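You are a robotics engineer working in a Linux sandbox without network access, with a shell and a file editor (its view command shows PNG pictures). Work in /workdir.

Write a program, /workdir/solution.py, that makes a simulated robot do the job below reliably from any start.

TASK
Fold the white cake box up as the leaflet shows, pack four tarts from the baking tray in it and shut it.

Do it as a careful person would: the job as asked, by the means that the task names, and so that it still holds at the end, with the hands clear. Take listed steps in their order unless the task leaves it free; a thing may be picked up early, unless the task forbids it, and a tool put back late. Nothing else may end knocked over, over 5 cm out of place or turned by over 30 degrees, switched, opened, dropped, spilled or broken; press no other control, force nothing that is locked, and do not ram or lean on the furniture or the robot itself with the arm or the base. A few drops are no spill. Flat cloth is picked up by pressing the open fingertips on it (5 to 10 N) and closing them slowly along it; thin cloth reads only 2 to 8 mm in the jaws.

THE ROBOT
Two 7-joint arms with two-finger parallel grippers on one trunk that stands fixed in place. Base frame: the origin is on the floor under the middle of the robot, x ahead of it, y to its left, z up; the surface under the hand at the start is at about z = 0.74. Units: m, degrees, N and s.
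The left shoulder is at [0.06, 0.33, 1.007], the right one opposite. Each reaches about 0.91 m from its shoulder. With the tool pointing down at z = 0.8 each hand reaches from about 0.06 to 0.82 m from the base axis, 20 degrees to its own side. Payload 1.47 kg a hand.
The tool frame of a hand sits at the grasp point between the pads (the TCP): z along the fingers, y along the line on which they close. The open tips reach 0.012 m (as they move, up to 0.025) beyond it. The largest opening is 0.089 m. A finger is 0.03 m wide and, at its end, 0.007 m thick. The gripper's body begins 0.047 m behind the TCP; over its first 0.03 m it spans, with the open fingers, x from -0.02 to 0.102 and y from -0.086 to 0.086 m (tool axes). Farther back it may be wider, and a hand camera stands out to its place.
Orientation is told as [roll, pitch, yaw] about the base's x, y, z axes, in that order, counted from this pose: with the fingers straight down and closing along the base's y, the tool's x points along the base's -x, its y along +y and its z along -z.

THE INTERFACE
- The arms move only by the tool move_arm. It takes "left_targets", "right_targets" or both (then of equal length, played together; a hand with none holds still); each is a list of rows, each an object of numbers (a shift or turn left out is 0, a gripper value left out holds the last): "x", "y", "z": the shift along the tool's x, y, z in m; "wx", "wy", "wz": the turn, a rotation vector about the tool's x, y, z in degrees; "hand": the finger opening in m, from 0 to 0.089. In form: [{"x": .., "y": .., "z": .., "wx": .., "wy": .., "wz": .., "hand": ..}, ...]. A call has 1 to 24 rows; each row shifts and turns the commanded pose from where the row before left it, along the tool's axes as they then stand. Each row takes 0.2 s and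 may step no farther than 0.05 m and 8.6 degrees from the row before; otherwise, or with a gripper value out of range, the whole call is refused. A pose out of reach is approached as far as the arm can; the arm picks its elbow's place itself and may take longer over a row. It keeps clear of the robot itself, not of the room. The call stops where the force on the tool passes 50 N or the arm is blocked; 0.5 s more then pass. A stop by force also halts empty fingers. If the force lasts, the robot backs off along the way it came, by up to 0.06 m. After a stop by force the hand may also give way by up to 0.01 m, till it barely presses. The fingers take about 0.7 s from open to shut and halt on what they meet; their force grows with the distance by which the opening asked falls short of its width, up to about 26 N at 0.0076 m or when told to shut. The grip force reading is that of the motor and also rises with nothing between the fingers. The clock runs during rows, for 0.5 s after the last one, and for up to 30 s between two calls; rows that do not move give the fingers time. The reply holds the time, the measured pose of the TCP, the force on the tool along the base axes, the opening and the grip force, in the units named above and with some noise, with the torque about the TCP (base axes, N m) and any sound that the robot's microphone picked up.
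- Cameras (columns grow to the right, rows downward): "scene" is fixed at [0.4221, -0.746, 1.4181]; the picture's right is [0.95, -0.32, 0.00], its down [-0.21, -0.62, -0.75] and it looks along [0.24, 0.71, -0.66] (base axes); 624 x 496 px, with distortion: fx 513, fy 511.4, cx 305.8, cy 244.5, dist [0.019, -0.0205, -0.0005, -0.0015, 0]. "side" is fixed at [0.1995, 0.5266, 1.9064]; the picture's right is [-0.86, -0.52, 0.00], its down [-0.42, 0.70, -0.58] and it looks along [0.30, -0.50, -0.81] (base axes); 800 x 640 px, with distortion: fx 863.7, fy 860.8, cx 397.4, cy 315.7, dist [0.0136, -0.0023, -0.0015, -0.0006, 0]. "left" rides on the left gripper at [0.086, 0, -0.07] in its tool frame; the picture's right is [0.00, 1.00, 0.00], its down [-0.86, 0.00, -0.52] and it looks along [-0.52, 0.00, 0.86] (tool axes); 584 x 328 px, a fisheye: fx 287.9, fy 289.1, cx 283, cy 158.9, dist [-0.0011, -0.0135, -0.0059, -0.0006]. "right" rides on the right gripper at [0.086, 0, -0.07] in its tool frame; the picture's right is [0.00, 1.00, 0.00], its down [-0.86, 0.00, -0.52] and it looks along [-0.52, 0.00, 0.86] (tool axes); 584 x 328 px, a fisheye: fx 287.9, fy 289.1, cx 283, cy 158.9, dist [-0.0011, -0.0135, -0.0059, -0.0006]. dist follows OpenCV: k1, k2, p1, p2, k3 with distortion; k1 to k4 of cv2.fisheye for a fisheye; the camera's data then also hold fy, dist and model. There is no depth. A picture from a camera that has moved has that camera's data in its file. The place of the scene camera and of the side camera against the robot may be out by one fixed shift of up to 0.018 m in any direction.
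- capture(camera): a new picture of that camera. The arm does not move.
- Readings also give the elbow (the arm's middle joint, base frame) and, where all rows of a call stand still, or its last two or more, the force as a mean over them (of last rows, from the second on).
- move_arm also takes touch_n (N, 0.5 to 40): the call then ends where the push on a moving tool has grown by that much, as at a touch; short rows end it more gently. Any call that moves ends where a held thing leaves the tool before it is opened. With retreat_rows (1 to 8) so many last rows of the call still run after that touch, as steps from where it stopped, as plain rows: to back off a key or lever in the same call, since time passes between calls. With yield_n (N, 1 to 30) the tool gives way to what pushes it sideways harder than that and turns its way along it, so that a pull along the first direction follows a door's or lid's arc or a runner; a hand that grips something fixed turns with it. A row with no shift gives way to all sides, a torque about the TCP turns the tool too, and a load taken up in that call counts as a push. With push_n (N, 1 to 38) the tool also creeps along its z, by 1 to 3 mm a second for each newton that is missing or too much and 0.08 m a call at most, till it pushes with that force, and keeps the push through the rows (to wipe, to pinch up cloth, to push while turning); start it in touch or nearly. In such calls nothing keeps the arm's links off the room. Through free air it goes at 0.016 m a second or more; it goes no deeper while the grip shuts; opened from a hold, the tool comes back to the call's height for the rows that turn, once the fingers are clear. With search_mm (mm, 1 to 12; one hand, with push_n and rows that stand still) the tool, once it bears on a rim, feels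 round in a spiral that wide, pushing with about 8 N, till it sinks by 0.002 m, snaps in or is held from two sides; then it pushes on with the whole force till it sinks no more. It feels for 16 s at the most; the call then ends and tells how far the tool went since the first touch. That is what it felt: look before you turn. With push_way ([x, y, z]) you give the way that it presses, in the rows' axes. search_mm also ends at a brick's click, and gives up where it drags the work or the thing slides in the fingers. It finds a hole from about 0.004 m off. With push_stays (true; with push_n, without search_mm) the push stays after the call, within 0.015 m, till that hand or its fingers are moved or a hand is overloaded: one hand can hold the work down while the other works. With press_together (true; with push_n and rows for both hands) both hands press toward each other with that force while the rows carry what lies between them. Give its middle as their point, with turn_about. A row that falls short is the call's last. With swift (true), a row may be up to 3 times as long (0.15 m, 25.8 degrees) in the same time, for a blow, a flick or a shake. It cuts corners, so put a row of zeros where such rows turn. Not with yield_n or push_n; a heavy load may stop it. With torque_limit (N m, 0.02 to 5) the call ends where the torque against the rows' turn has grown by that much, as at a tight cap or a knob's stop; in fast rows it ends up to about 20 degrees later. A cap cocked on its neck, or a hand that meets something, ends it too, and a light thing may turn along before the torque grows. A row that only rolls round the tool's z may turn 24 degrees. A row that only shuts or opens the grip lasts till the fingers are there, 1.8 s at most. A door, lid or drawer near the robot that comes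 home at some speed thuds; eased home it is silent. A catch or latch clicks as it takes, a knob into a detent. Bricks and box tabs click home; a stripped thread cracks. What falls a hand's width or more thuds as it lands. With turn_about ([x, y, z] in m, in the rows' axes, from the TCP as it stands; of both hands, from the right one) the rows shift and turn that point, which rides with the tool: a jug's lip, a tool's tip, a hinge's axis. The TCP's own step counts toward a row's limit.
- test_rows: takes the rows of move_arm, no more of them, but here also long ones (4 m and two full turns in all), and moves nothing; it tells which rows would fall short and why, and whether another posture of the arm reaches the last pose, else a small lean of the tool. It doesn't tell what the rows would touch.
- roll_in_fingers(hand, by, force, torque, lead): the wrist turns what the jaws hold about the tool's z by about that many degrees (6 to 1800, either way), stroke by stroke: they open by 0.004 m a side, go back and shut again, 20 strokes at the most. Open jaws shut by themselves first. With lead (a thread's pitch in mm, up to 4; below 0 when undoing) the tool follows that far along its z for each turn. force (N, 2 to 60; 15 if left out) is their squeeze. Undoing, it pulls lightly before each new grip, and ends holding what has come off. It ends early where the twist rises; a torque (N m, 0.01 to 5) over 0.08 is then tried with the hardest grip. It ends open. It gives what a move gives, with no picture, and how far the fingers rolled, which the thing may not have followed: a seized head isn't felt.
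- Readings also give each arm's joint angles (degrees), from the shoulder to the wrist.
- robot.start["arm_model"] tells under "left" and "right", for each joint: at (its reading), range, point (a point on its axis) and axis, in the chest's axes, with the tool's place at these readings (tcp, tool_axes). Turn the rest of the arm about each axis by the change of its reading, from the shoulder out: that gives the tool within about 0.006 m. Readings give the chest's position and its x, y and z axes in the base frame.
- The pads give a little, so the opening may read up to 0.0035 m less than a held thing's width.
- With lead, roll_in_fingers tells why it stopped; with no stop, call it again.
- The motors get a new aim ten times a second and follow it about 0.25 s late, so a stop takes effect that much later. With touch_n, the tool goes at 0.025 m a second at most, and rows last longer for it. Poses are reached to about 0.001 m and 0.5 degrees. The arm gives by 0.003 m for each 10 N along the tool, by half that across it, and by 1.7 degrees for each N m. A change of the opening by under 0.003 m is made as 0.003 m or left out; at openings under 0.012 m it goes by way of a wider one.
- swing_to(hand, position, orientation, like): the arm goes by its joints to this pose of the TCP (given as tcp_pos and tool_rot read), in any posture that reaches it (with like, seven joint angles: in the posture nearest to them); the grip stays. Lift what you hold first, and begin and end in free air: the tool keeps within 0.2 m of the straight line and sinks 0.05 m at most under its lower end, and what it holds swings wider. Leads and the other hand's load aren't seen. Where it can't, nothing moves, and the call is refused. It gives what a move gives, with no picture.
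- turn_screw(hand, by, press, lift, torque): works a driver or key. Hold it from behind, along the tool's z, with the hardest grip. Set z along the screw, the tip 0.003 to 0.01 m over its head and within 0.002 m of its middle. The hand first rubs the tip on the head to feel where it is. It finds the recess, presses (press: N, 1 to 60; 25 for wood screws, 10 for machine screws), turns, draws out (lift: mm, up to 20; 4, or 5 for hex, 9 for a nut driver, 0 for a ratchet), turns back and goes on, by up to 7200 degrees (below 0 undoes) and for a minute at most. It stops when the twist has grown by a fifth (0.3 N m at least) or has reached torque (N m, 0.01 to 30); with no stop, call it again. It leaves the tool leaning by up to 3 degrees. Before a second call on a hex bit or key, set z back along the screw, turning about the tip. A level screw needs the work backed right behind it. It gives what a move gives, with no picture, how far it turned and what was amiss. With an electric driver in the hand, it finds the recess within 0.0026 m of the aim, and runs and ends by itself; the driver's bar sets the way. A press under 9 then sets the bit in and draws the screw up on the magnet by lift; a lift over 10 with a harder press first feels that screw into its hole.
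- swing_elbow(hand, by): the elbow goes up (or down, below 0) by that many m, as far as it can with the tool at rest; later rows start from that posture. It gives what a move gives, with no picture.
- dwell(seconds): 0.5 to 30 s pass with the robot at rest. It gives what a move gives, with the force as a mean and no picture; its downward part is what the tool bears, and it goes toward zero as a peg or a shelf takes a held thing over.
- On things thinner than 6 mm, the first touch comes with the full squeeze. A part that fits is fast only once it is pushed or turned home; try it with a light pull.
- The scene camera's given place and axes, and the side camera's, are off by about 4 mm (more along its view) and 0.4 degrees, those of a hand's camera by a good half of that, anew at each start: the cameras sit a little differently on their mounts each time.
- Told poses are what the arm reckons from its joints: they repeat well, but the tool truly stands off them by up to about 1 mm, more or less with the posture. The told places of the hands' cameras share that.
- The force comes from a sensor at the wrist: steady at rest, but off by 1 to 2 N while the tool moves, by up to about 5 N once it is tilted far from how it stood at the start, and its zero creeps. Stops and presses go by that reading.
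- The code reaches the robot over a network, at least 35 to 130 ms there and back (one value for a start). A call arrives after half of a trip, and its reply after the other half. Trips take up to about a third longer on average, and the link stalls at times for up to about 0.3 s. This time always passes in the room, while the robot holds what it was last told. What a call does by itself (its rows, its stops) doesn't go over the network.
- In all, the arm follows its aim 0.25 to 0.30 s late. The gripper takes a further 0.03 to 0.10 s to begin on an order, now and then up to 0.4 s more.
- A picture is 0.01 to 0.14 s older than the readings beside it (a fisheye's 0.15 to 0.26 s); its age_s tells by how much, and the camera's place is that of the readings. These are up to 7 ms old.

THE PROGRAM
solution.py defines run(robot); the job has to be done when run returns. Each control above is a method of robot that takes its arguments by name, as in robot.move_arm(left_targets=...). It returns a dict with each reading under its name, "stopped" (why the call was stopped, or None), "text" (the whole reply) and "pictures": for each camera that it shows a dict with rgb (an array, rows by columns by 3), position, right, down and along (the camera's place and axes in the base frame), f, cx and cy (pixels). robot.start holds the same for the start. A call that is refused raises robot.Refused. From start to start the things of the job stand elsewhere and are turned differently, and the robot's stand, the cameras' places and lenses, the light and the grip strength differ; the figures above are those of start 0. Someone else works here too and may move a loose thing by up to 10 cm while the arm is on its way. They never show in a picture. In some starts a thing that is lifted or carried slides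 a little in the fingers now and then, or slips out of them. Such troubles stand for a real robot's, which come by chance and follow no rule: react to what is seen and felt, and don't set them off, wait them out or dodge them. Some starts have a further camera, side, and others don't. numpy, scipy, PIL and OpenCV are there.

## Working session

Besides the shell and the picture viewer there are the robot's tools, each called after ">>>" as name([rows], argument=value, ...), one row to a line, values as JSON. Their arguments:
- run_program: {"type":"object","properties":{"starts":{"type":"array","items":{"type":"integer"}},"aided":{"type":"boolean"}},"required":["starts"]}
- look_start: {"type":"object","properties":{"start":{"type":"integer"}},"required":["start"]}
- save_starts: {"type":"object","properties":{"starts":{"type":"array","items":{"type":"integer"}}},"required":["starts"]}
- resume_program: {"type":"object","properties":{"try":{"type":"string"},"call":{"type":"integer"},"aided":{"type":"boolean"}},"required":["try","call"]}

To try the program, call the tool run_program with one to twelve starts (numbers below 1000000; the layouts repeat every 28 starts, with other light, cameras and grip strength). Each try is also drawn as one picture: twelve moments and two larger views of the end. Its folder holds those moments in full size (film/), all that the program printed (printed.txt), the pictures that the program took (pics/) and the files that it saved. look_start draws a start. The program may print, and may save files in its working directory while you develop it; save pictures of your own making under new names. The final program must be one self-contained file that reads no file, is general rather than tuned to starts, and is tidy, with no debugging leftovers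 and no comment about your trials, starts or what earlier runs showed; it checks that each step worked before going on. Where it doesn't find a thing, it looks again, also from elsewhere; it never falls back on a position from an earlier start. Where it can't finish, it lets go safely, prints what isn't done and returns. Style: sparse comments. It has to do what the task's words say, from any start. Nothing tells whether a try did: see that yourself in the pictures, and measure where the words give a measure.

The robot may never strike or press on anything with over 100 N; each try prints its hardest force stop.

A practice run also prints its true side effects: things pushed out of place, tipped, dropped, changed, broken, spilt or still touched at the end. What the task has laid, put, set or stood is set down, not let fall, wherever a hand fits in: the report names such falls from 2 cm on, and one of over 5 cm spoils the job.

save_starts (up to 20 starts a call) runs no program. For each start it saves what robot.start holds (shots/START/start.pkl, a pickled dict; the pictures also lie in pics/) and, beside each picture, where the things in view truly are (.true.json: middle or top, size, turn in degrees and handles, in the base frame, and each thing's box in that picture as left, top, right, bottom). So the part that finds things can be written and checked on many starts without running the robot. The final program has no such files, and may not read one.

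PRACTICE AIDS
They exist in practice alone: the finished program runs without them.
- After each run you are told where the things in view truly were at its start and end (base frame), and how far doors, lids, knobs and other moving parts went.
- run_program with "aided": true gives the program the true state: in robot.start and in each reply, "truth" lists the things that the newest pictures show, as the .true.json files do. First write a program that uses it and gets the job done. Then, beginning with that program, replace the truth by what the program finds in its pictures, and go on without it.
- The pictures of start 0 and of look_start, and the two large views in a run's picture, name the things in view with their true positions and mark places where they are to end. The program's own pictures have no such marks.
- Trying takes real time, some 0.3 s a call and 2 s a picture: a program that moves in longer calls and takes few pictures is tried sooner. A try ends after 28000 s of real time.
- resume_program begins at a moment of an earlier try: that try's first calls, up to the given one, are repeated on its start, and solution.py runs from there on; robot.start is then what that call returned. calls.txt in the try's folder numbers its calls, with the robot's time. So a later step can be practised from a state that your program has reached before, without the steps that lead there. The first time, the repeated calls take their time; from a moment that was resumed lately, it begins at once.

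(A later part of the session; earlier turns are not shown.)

```bash
cd /workdir && ls && wc -l src/*.py && cat src/a_head.py src/b_arms.py
```

```text
L
M
O
__pycache__
cam.py
e.py
gap.py
lay.py
lay2.py
lib0.py
mk
mock.py
old_job.py
pics
runs
shots
solution.py
src
src_040
start0
t1.out
t1.py
truth.py
tt.py
v
vt.py
  115 src/a_head.py
  136 src/b_arms.py
   78 src/c_model.py
  246 src/d_sight.py
   94 src/dev.py
  219 src/e_job.py
  331 src/f_fold.py
  223 src/g_pack.py
   42 src/h_run.py
 1484 total
"""Folds the white cake box, packs four tarts in it and shuts it.

Lengths are in mm and angles in degrees. The box frame lies on the table under the middle
of the box's floor, with y toward the lid and z up.
"""
import re
from collections import namedtuple
from itertools import permutations

import cv2
import numpy as np
from scipy.spatial.transform import Rotation

LEFT, RIGHT = HANDS = ('left', 'right')
FINGERS_DOWN = np.diag([-1.0, 1.0, -1.0])
UP = np.array([0.0, 0.0, 1.0])
WIDE = 89.0
SHOULDER = {LEFT: np.array([60.0, 330.0, 0.0]), RIGHT: np.array([60.0, -330.0, 0.0])}
LEAST_BEARING = {LEFT: 125.0, RIGHT: -165.0}
ELBOW_UP = [70, -20, -40, 120, -15, 70, -145]
ROWS = 24
FLAT = np.array([1.0, 1.0, 0.0])


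class Failure(Exception):
    """A step could not be done."""


def sin(angle):
    return np.sin(np.radians(angle))


def cos(angle):
    return np.cos(np.radians(angle))


def wrap(angle):
    return (angle + 180.0) % 360.0 - 180.0


def bearing(way):
    return np.degrees(np.arctan2(way[1], way[0]))


def distance(a, b):
    """The distance of two points as seen from above."""
    return np.hypot(a[0] - b[0], a[1] - b[1])


def turn(axis, angle):
    return Rotation.from_rotvec(np.radians(angle) * np.asarray(axis, float)).as_matrix()


def attitude(camera, lean=0.0, toward=0.0):
    """Tool axes with the camera at one bearing and the wrist leaning toward another."""
    return turn([-sin(toward), cos(toward), 0], lean) @ turn(UP, camera - 180) @ FINGERS_DOWN


def tip_depth(width):
    """How far the fingertips reach beyond the TCP."""
    return np.interp(width, [0, 15, 30, 45, 60, 75, 89], [24.3, 25, 24.8, 23.5, 21, 17.2, 12])


class Frame:
    """An upright frame on the table."""

    def __init__(self, origin, yaw):
        self.origin = np.array(origin, float)
        self.yaw = float(yaw)
        self.axes = turn(UP, yaw)

    def world(self, points):
        return np.asarray(points, float) @ self.axes.T + self.origin

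    def local(self, points):
        return (np.asarray(points, float) - self.origin) @ self.axes

    def at(self, x, y, yaw=0.0):
        return Frame(self.world([x, y, 0]), self.yaw + yaw)

    def attitude(self, camera, lean=0.0, toward=0.0):
        return self.axes @ attitude(camera, lean, toward)


class Pose:
    """A hand's state: the point between its fingertips, its axes and its opening."""

    def __init__(self, tip, axes, width=0.0):
        self.tip = np.array(tip, float)
        self.axes = axes
        self.width = float(width)

    @property
    def tcp(self):
        return self.tip - self.axes[:, 2] * tip_depth(self.width)

    def shifted(self, shift):
        return Pose(self.tip + shift, self.axes, self.width)

    def opened(self, width):
        return Pose(self.tip, self.axes, width)

    def turned(self, pivot, axis, angle):
        spin = turn(axis, angle)
        return Pose(pivot + spin @ (self.tip - pivot), spin @ self.axes, self.width)

    def arc(self, pivot, axis, angle):
        angles = np.linspace(0, angle, int(abs(angle) / 5) + 2)[1:]
        return [self.turned(pivot, axis, a) for a in angles]

    def toward(self, other, part):
        spin = Rotation.from_matrix(self.axes.T @ other.axes).as_rotvec()
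        return Pose(self.tip + part * (other.tip - self.tip),
                    self.axes @ Rotation.from_rotvec(part * spin).as_matrix(),
                    self.width + part * (other.width - self.width))
class Arms:
    """Moves the hands through absolute poses and keeps track of where they are aimed."""

    def __init__(self, robot):
        self.robot = robot
        self.reading = robot.dwell(seconds=0.5)
        self.aim = {}
        for hand in HANDS:
            self.aim[hand] = self.measured(hand, self.opening(hand))
        self.unsure = set(HANDS)
        self.clicks = 0

    def measured(self, hand, width=None):
        width = self.aim[hand].width if width is None else np.clip(width, 0, WIDE)
        angles = self.reading[hand + '_tool_rot']
        axes = Rotation.from_euler('xyz', angles, degrees=True).as_matrix() @ FINGERS_DOWN
        tcp = 1000 * np.array(self.reading[hand + '_tcp_pos'])
        return Pose(tcp + axes[:, 2] * tip_depth(width), axes, width)

    def force(self, hand):
        return np.array(self.reading[hand + '_ft_force'])

    def opening(self, hand):
        return 1000 * self.reading[hand + '_grip_width']

    def rest(self, seconds=0.5):
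        self.reading = self.robot.dwell(seconds=seconds)

    def pinches(self, hand):
        """Tells whether something keeps the shut fingers apart."""
        if self.aim[hand].width > 0.1 or self.opening(hand) < 1.5:
            return False
        self.rest()
        return self.opening(hand) >= 1.5

    def unwind(self, hand, tcp):
        """Brings an arm into its elbow-up posture, with the fingers down."""
        try:
            self.reading = self.robot.swing_to(hand=hand, position=[v / 1000 for v in tcp],
                                               orientation=[0, 0, 0], like=ELBOW_UP)
        except self.robot.Refused:
            return False
        self.aim[hand] = self.measured(hand)
        return True

    def move(self, paths, step=40.0, still=0, way=None, carrying=False, **options):
        """Plays equally long lists of poses; tells whether they were played to the end."""
        poses = {hand: [self.aim[hand]] for hand in paths}
        for goals in zip(*paths.values()):
            legs = {hand: (poses[hand][-1], goal) for hand, goal in zip(paths, goals)}
            count = max(self._row_count(a, b, step) for a, b in legs.values())
            for hand, (a, b) in legs.items():
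                poses[hand] += [a.toward(b, (i + 1) / count) for i in range(count)]
        poses = {hand: path[1:] + path[-1:] * still for hand, path in poses.items()}
        while any(poses.values()):
            rows = {}
            for hand, path in poses.items():
                rows[hand + '_targets'] = list(map(self._row, [self.aim[hand]] + path, path[:ROWS]))
                if way is not None:
                    options['push_way'] = (self.aim[hand].axes.T @ way).tolist()
            self.reading = self.robot.move_arm(**rows, **options)
            text = self.reading['text']
            self.clicks += ''.join(re.findall('heard:.*', text)).count('click')
            cut = bool(self.reading['stopped']) or 'out of reach' in text
            for hand, path in poses.items():
                self.aim[hand] = path[:ROWS][-1]
                if cut or 'push_n' in options:
                    regripped = any('hand' in row for row in rows[hand + '_targets'])
                    self.aim[hand] = self.measured(hand, self.opening(hand) if regripped else None)
                    self.unsure.add(hand)
            if 'passed its limit' in text:
                raise Failure('a hand met something in its way')
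            # Card that slides off a pad ends a call just as a lost load does.
            slid = re.search(r'stopped in row (\d+).*left the tool', text)
            if cut and (carrying or not slid):
                return False
            played = max(1, int(slid[1]) - 1) if cut else ROWS
            poses = {hand: path[played:] for hand, path in poses.items()}
        return True

    def fly(self, paths, step=40.0):
        """A move that ends in free air, where the reading corrects the reckoned aim."""
        self.move(paths, step, still=1)
        for last_try in (False, True):
            for hand in paths:
                trust = 1.0 if hand in self.unsure else 0.4
                self.aim[hand] = self.aim[hand].toward(self.measured(hand), trust)
                self.unsure.discard(hand)
            short = max(np.linalg.norm(self.aim[hand].tip - path[-1].tip) for hand, path in paths.items())
            if short < (12 if last_try else 4):
                return
            if not last_try:
                self.move({hand: path[-1:] for hand, path in paths.items()}, min(step, 20), still=1)
        raise Failure('a place is out of reach')

    def travel(self, goals):
        """Flies to poses, each hand bowing to its own side and turning the way its wrist can."""
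        paths = {}
        for hand, goal in goals.items():
            start = self.aim[hand]
            begin, end = ((bearing(p.axes[:, 1]) + 90 - LEAST_BEARING[hand]) % 360 for p in (start, goal))
            unturned = goal.turned(goal.tip, UP, begin - end)
            bow = min(40, 0.4 * distance(start.tip, goal.tip)) * np.sign(SHOULDER[hand]) * [0, 1, 0]
            paths[hand] = []
            for part in (1 / 3, 2 / 3):
                pose = start.toward(unturned, part).shifted(bow)
                paths[hand].append(pose.turned(pose.tip, UP, part * (end - begin)))
            paths[hand].append(goal)
        self.fly(paths)

    def touch(self, hand, shift, force=3.0):
        return not self.move({hand: [self.aim[hand].shifted(shift)]}, step=2.0, touch_n=force)

    def push(self, hand, force, way, shift=(0, 0, 0), step=2.0, still=0, **options):
        return self.move({hand: [self.aim[hand].shifted(shift)]}, step, still, way,
                         push_n=force, **options)

    def relief(self, hand, force):
        """The shift that makes up for how far the arm splays when it presses down so hard."""
        inward = (SHOULDER[hand] - self.aim[hand].tip) * FLAT
        return 0.25 * force * inward / np.linalg.norm(inward)

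    @staticmethod
    def _row_count(a, b, step):
        spin = np.degrees(Rotation.from_matrix(a.axes.T @ b.axes).magnitude())
        return int(np.ceil(max(1, np.linalg.norm(b.tip - a.tip) / step - 1e-6, spin / 8,
                               np.linalg.norm(b.tcp - a.tcp) / 42, abs(b.width - a.width) / 22)))

    @staticmethod
    def _row(a, b):
        shift = a.axes.T @ (b.tcp - a.tcp) / 1000
        spin = Rotation.from_matrix(a.axes.T @ b.axes).as_rotvec(degrees=True)
        row = dict(zip(('x', 'y', 'z', 'wx', 'wy', 'wz'), [*shift.tolist(), *spin.tolist()]))
        if abs(b.width - a.width) > 1e-6:
            row['hand'] = float(np.clip(b.width, 0, WIDE)) / 1000
        return row
```

```bash
cd /workdir && cat src/e_job.py
```

```text
OUTWARD = {LEFT: -90.0, RIGHT: 90.0}
CLEAR = 78.0
BLANK_MIDDLE = np.array([0.0, 62.0, 0.0])
OVERSHOOT = 1.15
GATE = -HALF_Y - 70
SLOTS = ((33, 35, 0), (-33, 35, 0), (33, -31, 0), (-33, -31, 0))


class Bench:
    """What all steps share: looking, standing by, holding down and moving the card about."""

    def __init__(self, robot):
        self.arms = Arms(robot)
        self.sight = Sight(self.arms)
        self.tarts = []

    @property
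    def box(self):
        state = self.sight.state
        return Frame([state['x'], state['y'], state['z']], state['yaw'])

    @property
    def table(self):
        return self.sight.state['z']

    def rise(self, *hands, height=CLEAR):
        lifts = {hand: self.table + height - self.arms.aim[hand].tip[2] for hand in hands}
        paths = {hand: [self.arms.aim[hand].shifted(lift * UP)] for hand, lift in lifts.items() if lift > 3}
        if paths:
            self.arms.fly(paths, 25)

    def stand(self, height=CLEAR, **goals):
        if any(map(self.arms.pinches, goals)):
            raise Failure('the card is caught in the fingers')
        self.rise(*goals, height=height)
        self.arms.travel(goals)

    def parked(self, hand):
        y = 230 if hand == LEFT else -500
        return Pose([400, y, self.table + 260], attitude(0))

    def over_box(self, y, height, camera):
        return Pose(self.box.world([0, y, height]), self.box.attitude(camera))

    def go_home(self):
        """Lifts the hands high over the work and brings the arms into a good posture."""
        arms = self.arms
        for hand in HANDS:
            arms.move({hand: [arms.aim[hand].shifted(UP * max(0, self.table + 260 - arms.aim[hand].tip[2]))]})
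        homes = {RIGHT: (480, -220, self.table + 290), LEFT: (480, 180, self.table + 290)}
        for hand in [hand for hand in homes if not arms.unwind(hand, homes[hand])]:
            arms.unwind(hand, homes[hand])

    def let_go(self):
        """Sets down whatever the fingers hold and takes the hands off the work."""
        arms = self.arms
        for hand in HANDS:
            if arms.pinches(hand):
                arms.touch(hand, UP * min(0, self.table + 14 - arms.aim[hand].tip[2]))
            pose = arms.aim[hand] = arms.measured(hand, arms.opening(hand))
            arms.unsure.add(hand)
            if pose.width > 1.5:
                pose = pose.opened(min(WIDE, pose.width + 20))
                arms.move({hand: [pose]}, still=2)
            back = np.clip(self.table + 170 - pose.tip[2], 0, 90)
            arms.move({hand: [pose.shifted(-back * pose.axes[:, 2])]}, 15)
        self.go_home()

    def locate(self, loose=None):
        """Finds the card from where the hands are, else from higher up and other sides."""
        if self.sight.track(loose, 130):
            return
        for x, camera in ((480, 180), (520, 0)):
            self.stand(230, left=Pose([x, 90, self.table + 270], attitude(camera)),
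                       right=Pose([x, -280, self.table + 270], attitude(camera)))
            if self.sight.track(loose, 300, range(0, 360, 4)):
                return
        raise Failure('the box is not to be seen')

    def approach(self, stations, height=CLEAR, loose=None):
        """Brings the hands to poses that depend on the box, and follows it if it was moved."""
        for _ in range(4):
            before = self.box
            self.stand(height, **stations())
            self.locate(loose)
            if distance(before.origin, self.box.origin) > 35 or abs(wrap(before.yaw - self.box.yaw)) > 10:
                raise Failure('the box has moved')
            if distance(before.origin, self.box.origin) < 8:
                return

    def holder(self, hand, x, y, z=CLEAR):
        return Pose(self.box.world([x, y, z]), self.box.attitude(OUTWARD[hand], 20, OUTWARD[hand]))

    def hold_down(self, hand, force, against=(0, 0, 0)):
        """Presses the card under the hand on the table and takes the arm's side load off it."""
        arms = self.arms
        aim = arms.aim[hand]
        arms.fly({hand: [aim.shifted(UP * (self.table + 13 - aim.tip[2]))]}, step=20)
        arms.touch(hand, -15 * UP)
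        arms.push(hand, force, -UP, arms.relief(hand, force), still=3, push_stays=True)
        side = (arms.force(hand) + against) * FLAT
        if np.linalg.norm(side) > 3:
            arms.push(hand, force, -UP, 0.5 * side, still=1, push_stays=True)
        note('hold', self)

    def pinch(self, hand, pose, thickness):
        """Shuts the fingers at a pose and makes sure that they hold card of this thickness."""
        self.arms.fly({hand: [pose]}, 20)
        self.arms.move({hand: [pose.opened(0)]}, still=2)
        note('grip', self)
        if not 0.5 * thickness < self.arms.opening(hand) < thickness + 4:
            raise Failure('the fingers missed the card')
        return pose.opened(0)

    def see_tarts(self):
        return find_tarts(self.sight.views([LEFT])[0], self.sight.state, TART_RIM)

    def survey_tarts(self, wanted):
        """Looks for the tarts outside the box, from further places while some are missing."""
        self.tarts = []
        for x, y, camera in ((560, 180, 180), (620, 330, 200), (620, 40, 200), (480, 120, 0)):
            self.stand(left=Pose([x, y, self.table + 220], attitude(camera), 68))
            for tart in self.see_tarts():
                if not self.in_box(tart) and all(distance(tart, known) > 35 for known in self.tarts):
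                    self.tarts.append(tart)
            if len(self.tarts) >= wanted:
                break

    def in_box(self, point):
        return max(abs(self.box.local(point)[:2])) < HALF_X

    def free_place(self, x, y, middle, room):
        """A place for the box, its front to the left, with its middle that far from the tarts."""
        place = Frame([x, y, self.table], 180)
        while any(distance(place.world(middle), tart) < room for tart in self.tarts) and place.origin[1] > y - 90:
            place = place.at(0, 5)
        return place

    def look_around(self):
        self.arms.move({hand: [self.arms.aim[hand].opened(0)] for hand in HANDS})
        self.go_home()
        self.sight.slack = {'z': 8.0, **Sight.MOUNTS}
        if not self.sight.track(span=300, turns=range(0, 360, 4)):
            self.locate()
        self.survey_tarts(4)

    def drag_spots(self, goal):
        """Two small panels that lie flat and stay side by side before the robot on the way to goal."""
        middles = [points.mean(axis=0) for points in np.split(card_shape(self.sight.state)[0], PANEL_ENDS[:-1])]
        parents = [parent for parent, _, _ in PANELS.values()]
        flat = [self.box.local(middle) * FLAT for name, middle in zip(PANELS, middles)
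                if name not in parents and middle[2] < self.table + 8]

        def merit(pair):
            x, y, _ = np.array([frame.world(pair) for frame in (self.box, goal)]).T
            reach = max(distance((x[i], y[i]), SHOULDER[hand]).max() for i, hand in enumerate(HANDS))
            return min(y[0] - y[1]) - 4 * max(0, reach - 720) - 4 * max(0, 400 - x.min())

        if min((spot[1] for spot in flat), default=1) > 0:
            flat += [BLANK_MIDDLE * -1, BLANK_MIDDLE * 4]
        return dict(zip(HANDS, max(permutations(flat, 2), key=merit)))

    def slide_blank(self, goal):
        """One stroke toward the goal with fingertips pressed on the card; two hands also turn it."""
        arms, start = self.arms, self.box
        middle = start.world(BLANK_MIDDLE)
        shift = (goal.world(BLANK_MIDDLE) - middle) * FLAT
        far = np.linalg.norm(shift) > 60
        spin = 0.0 if far else np.clip(wrap(goal.yaw - start.yaw), -50, 50)

        def stage(part):
            return Frame(middle + part * shift, start.yaw + part * spin).at(*-BLANK_MIDDLE[:2])

        def pose(hand, height):
            axes = attitude(-OUTWARD[hand], 15, -OUTWARD[hand])
            return Pose(start.world(spots[hand]) + height * UP - 15 * axes[:, 0], axes)

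        spots = {RIGHT: BLANK_MIDDLE} if far else self.drag_spots(stage(1))
        if far:
            self.stand(left=self.parked(LEFT))
        self.stand(**{hand: pose(hand, CLEAR) for hand in spots})
        self.locate()
        if distance(start.origin, self.box.origin) > 9:
            return
        arms.fly({hand: [pose(hand, 16)] for hand in spots}, 20)
        for hand in spots:
            if not arms.touch(hand, -30 * UP):
                raise Failure('the table is not where it looks to be')
        corners = [arms.aim[hand].tip + 15 * arms.aim[hand].axes[:, 0] for hand in spots]
        self.sight.expect({'z': np.mean(corners, axis=0)[2] - CARD}, 0.2)
        note('touch', self, round(self.table, 1))
        arms.move({hand: [arms.aim[hand].shifted(arms.relief(hand, 9))] for hand in spots}, still=4, way=-UP, push_n=9)
        parts = np.linspace(0, OVERSHOOT, 2 + int(abs(spin) / 10))[1:]
        arms.move({hand: [arms.aim[hand].shifted(stage(part).world(spot) - start.world(spot)) for part in parts]
                   for hand, spot in spots.items()}, 8, way=-UP, push_n=9)
        note('slid', self, shift.round(), round(spin))
        self.rise(*spots, height=130)
        self.sight.state.update(x=stage(1).origin[0], y=stage(1).origin[1], yaw=stage(1).yaw)
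        self.locate()

    def place_blank(self, leeway=1.0):
        """Slides the card to where both hands reach all of it."""
        for _ in range(12):
            goal = self.free_place(492, -180, BLANK_MIDDLE, 345)
            if distance(goal.origin, self.box.origin) < 12 * leeway and abs(wrap(goal.yaw - self.box.yaw)) < 3 * leeway:
                return
            self.slide_blank(goal)
        raise Failure('the blank does not slide')

    def calibrate(self):
        self.place_blank()
        views = []
        for height, left, right in ((150, (-70, 180), (190, 180)), (110, (-90, -90), (150, 90))):
            self.stand(left=self.over_box(left[0], height, left[1]),
                       right=self.over_box(right[0], height, right[1]))
            views += self.sight.views()
        if not self.sight.calibrate(views):
            raise Failure('the views of the blank disagree')
        self.sight.slack = {}
```

```bash
cd /workdir && cat src/f_fold.py
```

```text
class Folder(Bench):
    """The folds of the leaflet."""

    def check_folds(self, names, angle, least, most=105):
        """Makes sure that folds which should spring back to this angle have taken."""
        folded = dict.fromkeys(names, angle)
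        self.sight.expect(folded)
        self.locate(dict.fromkeys(names, (0, most)))
        if min(self.sight.state[name] for name in names) < least:
            raise Failure('the fold did not take')
        self.sight.expect(folded)

    def lift_edge(self, crease):
        """Lifts a flat side by pressing a pad against its edge; crease's x points at the edge."""
        arms, width, force = self.arms, 80.0, 13
        # The lean keeps the idle finger off the card; a push away from the robot takes some of it out.
        axes = crease.attitude(90 - crease.yaw + self.box.yaw, 4.5 - crease.axes[0, 0])
        above = Pose(crease.world([WALL + 6 - width / 2, 0, 10]), axes, width)
        arms.fly({RIGHT: [above.shifted(UP * (arms.aim[RIGHT].tip[2] - above.tip[2])), above]}, 25)
        arms.touch(RIGHT, -15 * UP)
        note('table', self)
        low = arms.aim[RIGHT].tip[2]
        arms.push(RIGHT, force, -crease.axes[:, 0], -0.7 * UP, still=7)
        note('edge', self)
        angle = 0.0
        for _ in range(10):
            sweep = 10 if angle < 5 else min(16, 48 - angle)
            middle = angle + sweep / 2
            along = crease.axes @ [-sin(middle), 0, cos(middle)] * np.radians(sweep) * WALL
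            inward = crease.axes @ [-cos(middle), 0, -sin(middle)]
            if not arms.push(RIGHT, force, inward, along, carrying=True):
                arms.push(RIGHT, force, inward, still=5)
            angle = np.degrees(np.arcsin(np.clip((arms.aim[RIGHT].tip[2] - low) / WALL, 0, 1)))
            if -arms.force(RIGHT) @ inward < 0.3 * force or angle > 45:
                break
        note('lift', self)

    def fold_side(self, side):
        arms, name = self.arms, ('side', side)

        def crease():
            return self.box.at(side * HALF_X, 22, 90 - 90 * side)

        def pose(out, z):
            return Pose(crease().world([out, 0, z]), self.box.attitude(90, 10, 90 - 90 * side))

        self.place_blank(3)
        self.approach(lambda: {LEFT: self.holder(LEFT, -45 * side, 0), RIGHT: pose(20, CLEAR)},
                      loose={name: (0, 90)} if name in self.sight.slack else None)
        self.hold_down(LEFT, 32, 4 * crease().axes[:, 0])
        self.sight.track()
        if self.sight.state[name] < 14:
            self.lift_edge(crease())
            arms.fly({RIGHT: [arms.aim[RIGHT].shifted(crease().axes @ [30, 0, 0])]}, 8)
            arms.fly({RIGHT: [arms.aim[RIGHT].shifted(35 * UP), pose(50, CLEAR)]}, 25)
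            self.sight.expect({name: 22})
            if self.sight.track({name: (0, 45)}) and self.sight.state[name] < 8:
                raise Failure('the edge slipped off the finger')
        arms.fly({RIGHT: [pose(60, 50), pose(58, 3)]}, 20)
        arms.move({RIGHT: [pose(*p) for p in ((50, 3), (40, 18), (25, 26), (-5, 26), (-19, 25))]}, 6)
        arms.push(RIGHT, 8, -UP, still=5)
        note('over', self)
        arms.fly({RIGHT: [pose(0, 34), pose(25, 40), pose(45, CLEAR)]}, 12)
        self.rise(LEFT)
        self.check_folds([name], 71, 58)

    def fold_ears(self, end):
        arms = self.arms
        folder, holder = (LEFT, RIGHT) if end < 0 else (RIGHT, LEFT)
        names = [('front ear' if end < 0 else 'back ear', side) for side in SIDES]
        sweep = [(4, 38, 14), (27, 28, 12), (35, 5, 9)]
        sweep += [(28, -18, 7)] if end < 0 else [(30, -25, 7), (17, -38, 7)]

        def pose(side, inward, outward, z):
            return Pose(self.box.world([side * (HALF_X - inward), end * (EAR_Y + outward), z]),
                        self.box.attitude(OUTWARD[folder]))

        self.place_blank(3)
        self.approach(lambda: {holder: self.holder(holder, 0, -50 * end), folder: pose(1, -34, 38, CLEAR)})
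        self.hold_down(holder, 15)
        for side in SIDES:
            arms.fly({folder: [pose(side, -34, 38, CLEAR), pose(side, -34, 38, 14)]}, 30)
            arms.move({folder: [pose(side, *p) for p in sweep]}, 8)
            note('ear', self)
            arms.fly({folder: [pose(side, *p) for p in (*sweep[:1:-1], (36, 38, 20), (36, 38, CLEAR))]}, 15)
        self.rise(holder)
        self.check_folds(names, 82 + 7 * end, 35, 96)

    def front_finger(self, out, z, lean=0.0, width=0.0):
        """The left hand at the front crease, told by the inner tip of its outer finger."""
        middle = [0, -HALF_Y - out + width / 2 * cos(lean), z + width / 2 * sin(lean)]
        return Pose(self.box.world(middle), self.box.attitude(180, lean, -90), width)

    def crease_front(self):
        """Tips the blank onto its front wall, which then stands clear of the table."""
        arms = self.arms

        def grip(z):
            return Pose(self.box.world([HALF_X + z * sin(10), -45, z]), self.box.attitude(90, 10, 0), 36)

        self.place_blank(3)
        self.stand(left=self.parked(LEFT))
        self.approach(lambda: {RIGHT: grip(110)})
        held = self.pinch(RIGHT, grip(16), CARD)
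        arc = held.arc(self.box.world([0, -HALF_Y, 0]), self.box.axes[:, 0], 42)
        tipped = arms.move({RIGHT: arc}, carrying=True)
        note('tipped', self)
        if not (tipped and arms.move({RIGHT: arc[::-1] + [held]}, carrying=True)):
            raise Failure('the blank slipped out of the fingers')
        arms.move({RIGHT: [grip(16)]})
        arms.fly({RIGHT: [grip(CLEAR)]}, 25)
        self.stand(left=self.front_finger(110, CLEAR, 0, 80), right=self.holder(RIGHT, 0, 35))
        self.check_folds(['front'], 17, 5, 45)

    def raise_front(self):
        arms, finger = self.arms, self.front_finger
        if self.sight.state['front'] < 5:
            self.crease_front()
        self.place_blank(3)
        self.approach(lambda: {LEFT: finger(110, CLEAR, 0, 80), RIGHT: self.holder(RIGHT, 0, 35)})
        self.hold_down(RIGHT, 20)
        arms.fly({LEFT: [finger(110, 50, 12, 80), finger(101, 6, 26, 80)]}, 12)
        note('rest', self)
        path = ((87, 6, 30), (83, 22, 30), (77, 42, 30), (62, 57, 30), (45, 63, 30), (25, 62, 30), (10, 59, 30),
                (-1, 56, 30))
        for i in (0, 2):
            arms.move({LEFT: [finger(*p, 80) for p in path[i:i + 2 + 2 * i]]}, 5)
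            note('up', self)
        arms.fly({LEFT: [finger(75, 60, 30, 80), finger(85, 100, 20, 80)]}, 12)
        self.rise(RIGHT)
        self.check_folds(['front'], 44, 30, 75)

    def square_sides(self):
        """Stands the sides upright by pressing their back ears down, which also pins the box."""

        def pose(x, z, roll):
            return Pose(self.box.world([x, 88, z]), self.box.attitude(90, roll, 0), WIDE)

        self.arms.fly({RIGHT: [pose(8, CLEAR, 9), pose(8, 62, 9)]})
        self.arms.move({RIGHT: [pose(*p) for p in ((8, 48, 9), (-5, 47, 9), (-5, 41, 0), (0, 41, 0))]}, 4)
        self.arms.push(RIGHT, 8, -UP, still=4, push_stays=True)
        note('pin', self)
        self.sight.expect({('side', side): 90 for side in SIDES})

    def roll_front(self):
        """Rolls the front wall over the ears and squeezes it together."""
        arms, finger = self.arms, self.front_finger
        self.square_sides()
        self.sight.track()
        arms.fly({LEFT: [finger(104, 80, 20), finger(98, 42, 20)]}, 25)
        path = ((84, 46, 20), (62, 64, 20), (35, 79, 15), (8, 85, 5), (-12, 78), (-26, 63), (-40, 46),
                (-40, 30), (-31, 18))
        for i in (0, 3, 6):
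            arms.move({LEFT: [finger(*p) for p in path[i:i + 3]]}, 6)
            note('roll', self)
        arms.move({LEFT: [finger(-42, 20), finger(-54, 50, 5)]}, 6)
        arms.fly({LEFT: [finger(-50, 115, 10), finger(70, 105, 25, 66)]}, 25)
        note('off', self)
        self.sight.expect({'front': 48, 'top': 42, 'inner': 30}, 12)
        self.sight.track()
        arms.fly({LEFT: [finger(75, 70, 42, 66), finger(42, 29, 42, 66)]}, 25)
        path = ((15, 34, 42, 66), (1.4, 36, 42, 66), (1.4, 36, 42, 38), (1.4, 36, 20, 37), (1.4, 33, 0, 37),
                (1.4, 19, 0, 32))
        for p in path:
            arms.move({LEFT: [finger(*p)]}, 5, still=1)
            note('pinch', self)
        # Sides that lean inward would catch under the wall's top and keep the tabs out of their slots.
        self.rise(RIGHT)
        note('freed', self)
        for p in ((3, 9, -5, 25), (3, 11, -5, 20)):
            arms.move({LEFT: [finger(*p)]}, 5, still=1)
            note('pinch', self)
        for _ in range(3):
            for p in ((1.4, 12, 0, 16), (1.4, 13, 5, 12), (1.4, 13, 8, 8)):
                arms.move({LEFT: [finger(*p)]}, 5, still=1)
                note('pinch', self)
            arms.move({LEFT: [finger(-4, 13)]}, still=4)
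            note('shut', self)
            thickness = arms.opening(LEFT)
            if thickness < 12:
                break
            arms.move({LEFT: [finger(3, 13, 0, thickness + 6), finger(3, 9, -5, thickness + 6)]}, 5, still=1)
            note('again', self)
        if not 7 < thickness < 14:
            raise Failure('the front wall did not roll over')
        self.sink_tabs()
        self.sight.expect({'front': 89.5, 'top': 86, 'inner': 93}, 1)
        self.sight.expect({(name, side): 89 for name in ('side', 'front ear') for side in SIDES}, 1)

    def sink_tabs(self):
        """Bears on the squeezed wall with the other hand, so that its tabs sink in as the squeeze ends."""
        arms = self.arms
        path = [self.over_box(110, CLEAR, 90)]
        path += [Pose(self.box.world(tip), self.box.attitude(camera, lean)) for tip, camera, lean in (
            ((85, 40, 85), 30, 5), ((95, -EAR_Y, 80), 0, 15), ((62, -EAR_Y, 62), 0, 22))]
        arms.fly({RIGHT: path[1:]}, 25)
        arms.touch(RIGHT, -16 * UP)
        arms.push(RIGHT, 16, -UP, arms.relief(RIGHT, 16), still=3, push_stays=True)
        note('bear', self)
        arms.move({LEFT: [self.front_finger(11, 13, 0, 30)]}, still=3)
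        note('opened', self)
        self.rise(LEFT)
        arms.fly({RIGHT: path[::-1]}, 25)

    def lock_front(self):
        arms, finger = self.arms, self.front_finger
        self.approach(lambda: {LEFT: finger(100, 105, 20), RIGHT: self.over_box(88, CLEAR, 90).opened(WIDE)},
                      loose={'front': (20, 92)})
        if self.sight.state['front'] < 80:
            arms.clicks = 0
            self.roll_front()
        for force in (30, 33, 36):
            self.stand(left=finger(-3, CLEAR))
            self.check_folds(['front'], 89, 80, 92)
            arms.fly({LEFT: [finger(-3, CLEAR), finger(-3, 52)]}, 20)
            arms.touch(LEFT, -12 * UP)
            arms.push(LEFT, force, -UP, arms.relief(LEFT, force), 1, still=6)
            note('press', self)
            self.rise(LEFT)
            if arms.clicks >= 2:
                break
            arms.fly({LEFT: [finger(11, CLEAR, 0, 30)]})
            self.check_folds(['front'], 89, 80, 92)
            self.pinch(LEFT, finger(11, 8, 0, 30), 10)
            arms.move({LEFT: [finger(11, 8, 0, 30)]}, still=1)
        self.rise(*HANDS, height=110)
        self.check_folds(['front'], 89, 84, 92)
        note('locked', self, arms.clicks)
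        if arms.clicks < 2:
            raise Failure('the tabs did not click home')
        self.sight.expect({'front': 89.5}, 0.5)

    def fold_back(self):
        """Takes the tray by its front wall, slides it to the packing place and tips it onto its back wall."""
        arms = self.arms

        def grip(frame, z=14):
            return Pose(frame.world([0, -EAR_Y, z]), frame.attitude(180))

        self.stand(left=self.parked(LEFT))
        self.approach(lambda: {RIGHT: grip(self.box, 110).opened(40)}, 110)
        self.pinch(RIGHT, grip(self.box).opened(40), 10)
        start, goal = self.box, self.free_place(458, -112, (0, 0, 0), 210)
        if not arms.move({RIGHT: [grip(start).toward(grip(goal), 0.5), grip(goal)]}, 15, carrying=True):
            raise Failure('the box slipped out of the fingers')
        self.sight.state.update(x=goal.origin[0], y=goal.origin[1], yaw=goal.yaw)
        self.sight.expect({'back': 28})
        arc = grip(goal).arc(goal.world([0, HALF_Y, 0]), goal.axes[:, 0], -90)
        if not arms.move({RIGHT: arc + arc[::-1] + [grip(goal)]}, carrying=True):
            raise Failure('the box slipped out of the fingers')
        arms.move({RIGHT: [grip(goal).opened(40)]})
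        self.stand(150, right=Pose(goal.world([-60, 130, 200]), goal.attitude(180)))
        self.check_folds(['back'], 28, 18, 60)

    @property
    def lid_slope(self):
        return self.sight.state['back'] + self.sight.state['lid']

    def on_lid(self, x, along):
        """A point on the open lid, measured from the back crease."""
        return self.lid_point(x, along - WALL, 0, self.sight.state['back'], self.sight.state['lid'])

    def lid_point(self, x, along, depth, back, lid):
        """A point measured from the lid's hinge, with back wall and lid folded by these angles."""
        slope = back + lid
        y = HALF_Y + WALL * cos(back) + along * cos(slope) - depth * sin(slope)
        z = CARD / 2 + WALL * sin(back) + along * sin(slope) + depth * cos(slope)
        return self.box.world([x, y, z])

    def bend(self, grip, pivot, axis, angle, back):
        """Pinches a panel of the lid and turns it about its crease."""
        arms = self.arms
        arms.fly({RIGHT: [grip.shifted(-back * grip.axes[:, 2])]})
        arc = self.pinch(RIGHT, grip, CARD).arc(pivot, axis, angle)
        arms.move({RIGHT: arc})
        note('bent', self)
        arms.move({RIGHT: [arc[-5], arc[-9], arc[-9].opened(26)]})
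        arms.fly({RIGHT: [arms.aim[RIGHT].shifted(-back * arms.aim[RIGHT].axes[:, 2])]})

    def fold_lid_edges(self):
        state = self.sight.state
        self.approach(lambda: {LEFT: self.holder(LEFT, 0, -35),
                               RIGHT: Pose(self.box.world([-60, 200, 220]), self.box.attitude(180))},
                      loose={'back': (9, 60)})
        self.hold_down(LEFT, 20)
        self.sight.track()
        axes = self.box.attitude(180, 90 - self.lid_slope, 90)
        self.arms.fly({RIGHT: [Pose(self.on_lid(0, 290) + 60 * UP, axes, 60)]})
        for side in SIDES:
            if state['wing', side] < 25:
                self.bend(Pose(self.on_lid(side * (WING_X + 24), 168), axes, 60),
                          self.on_lid(side * WING_X, 168), axes[:, 2], side * 100, 100)
                self.sight.expect({('wing', side): 49})
        if state['flap'] < 25:
            self.bend(Pose(self.on_lid(0, 216), axes, 70), self.on_lid(0, 206), self.box.axes[:, 0], 105, 55)
            self.sight.expect({'flap': 52})
        self.rise(LEFT)
        self.stand(200, right=self.over_box(250, 200, 90))
        self.check_folds(['flap', *WINGS], 50, 25, 75)

    def crease_wings(self):
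        """Presses the wings flat on the lid, so that they spring back no farther than upright."""
        arms = self.arms

        def holder(y, z):
            return Pose(self.box.world([0, y, z]), self.box.attitude(180, 20, -90))

        def pose(side, out, z):
            axes = turn(self.box.axes[:, 0], -15) @ self.box.attitude(90, 10, 90 - 90 * side)
            return Pose(self.box.world([side * (WING_X + out), 252, z + 4]), axes)

        self.approach(lambda: {LEFT: holder(150, 125), RIGHT: pose(1, 55, 190)}, 125, {'back': (0, 60)})
        _, y, z = self.box.local(self.on_lid(0, 103))
        arms.fly({LEFT: [holder(y - 8, z + 20)]}, 20)
        arms.move({LEFT: [holder(y, z + 4), holder(188, z / 2 + 8), holder(190, 13)]}, 8)
        self.hold_down(LEFT, 24)
        for side in SIDES:
            arms.fly({RIGHT: [pose(side, 50, 75), pose(side, 45, 15)]}, 25)
            arms.move({RIGHT: [pose(side, *p) for p in ((25, 16), (5, 20), (-10, 21), (-23, 16))]}, 6)
            note('wing', self)
            arms.push(RIGHT, 11, -UP, still=10)
            note('over', self)
            arms.fly({RIGHT: [pose(side, -15, 34), pose(side, 0, 75)]}, 12)
        arms.fly({RIGHT: [pose(-1, 55, 75), pose(-1, 55, 200)]})
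        arms.move({LEFT: [holder(188, z / 2 + 20), holder(y, z + 20), holder(y - 15, z + 45)]}, 6)
        self.stand(150, left=self.over_box(0, 170, 180))
        self.sight.expect(dict.fromkeys(WINGS, 91))
        self.locate({'back': (0, 60)})
        self.check_folds(WINGS, 91, 76)
        self.sight.expect(dict.fromkeys(WINGS, 91), 1)
        note('creased', self)
```

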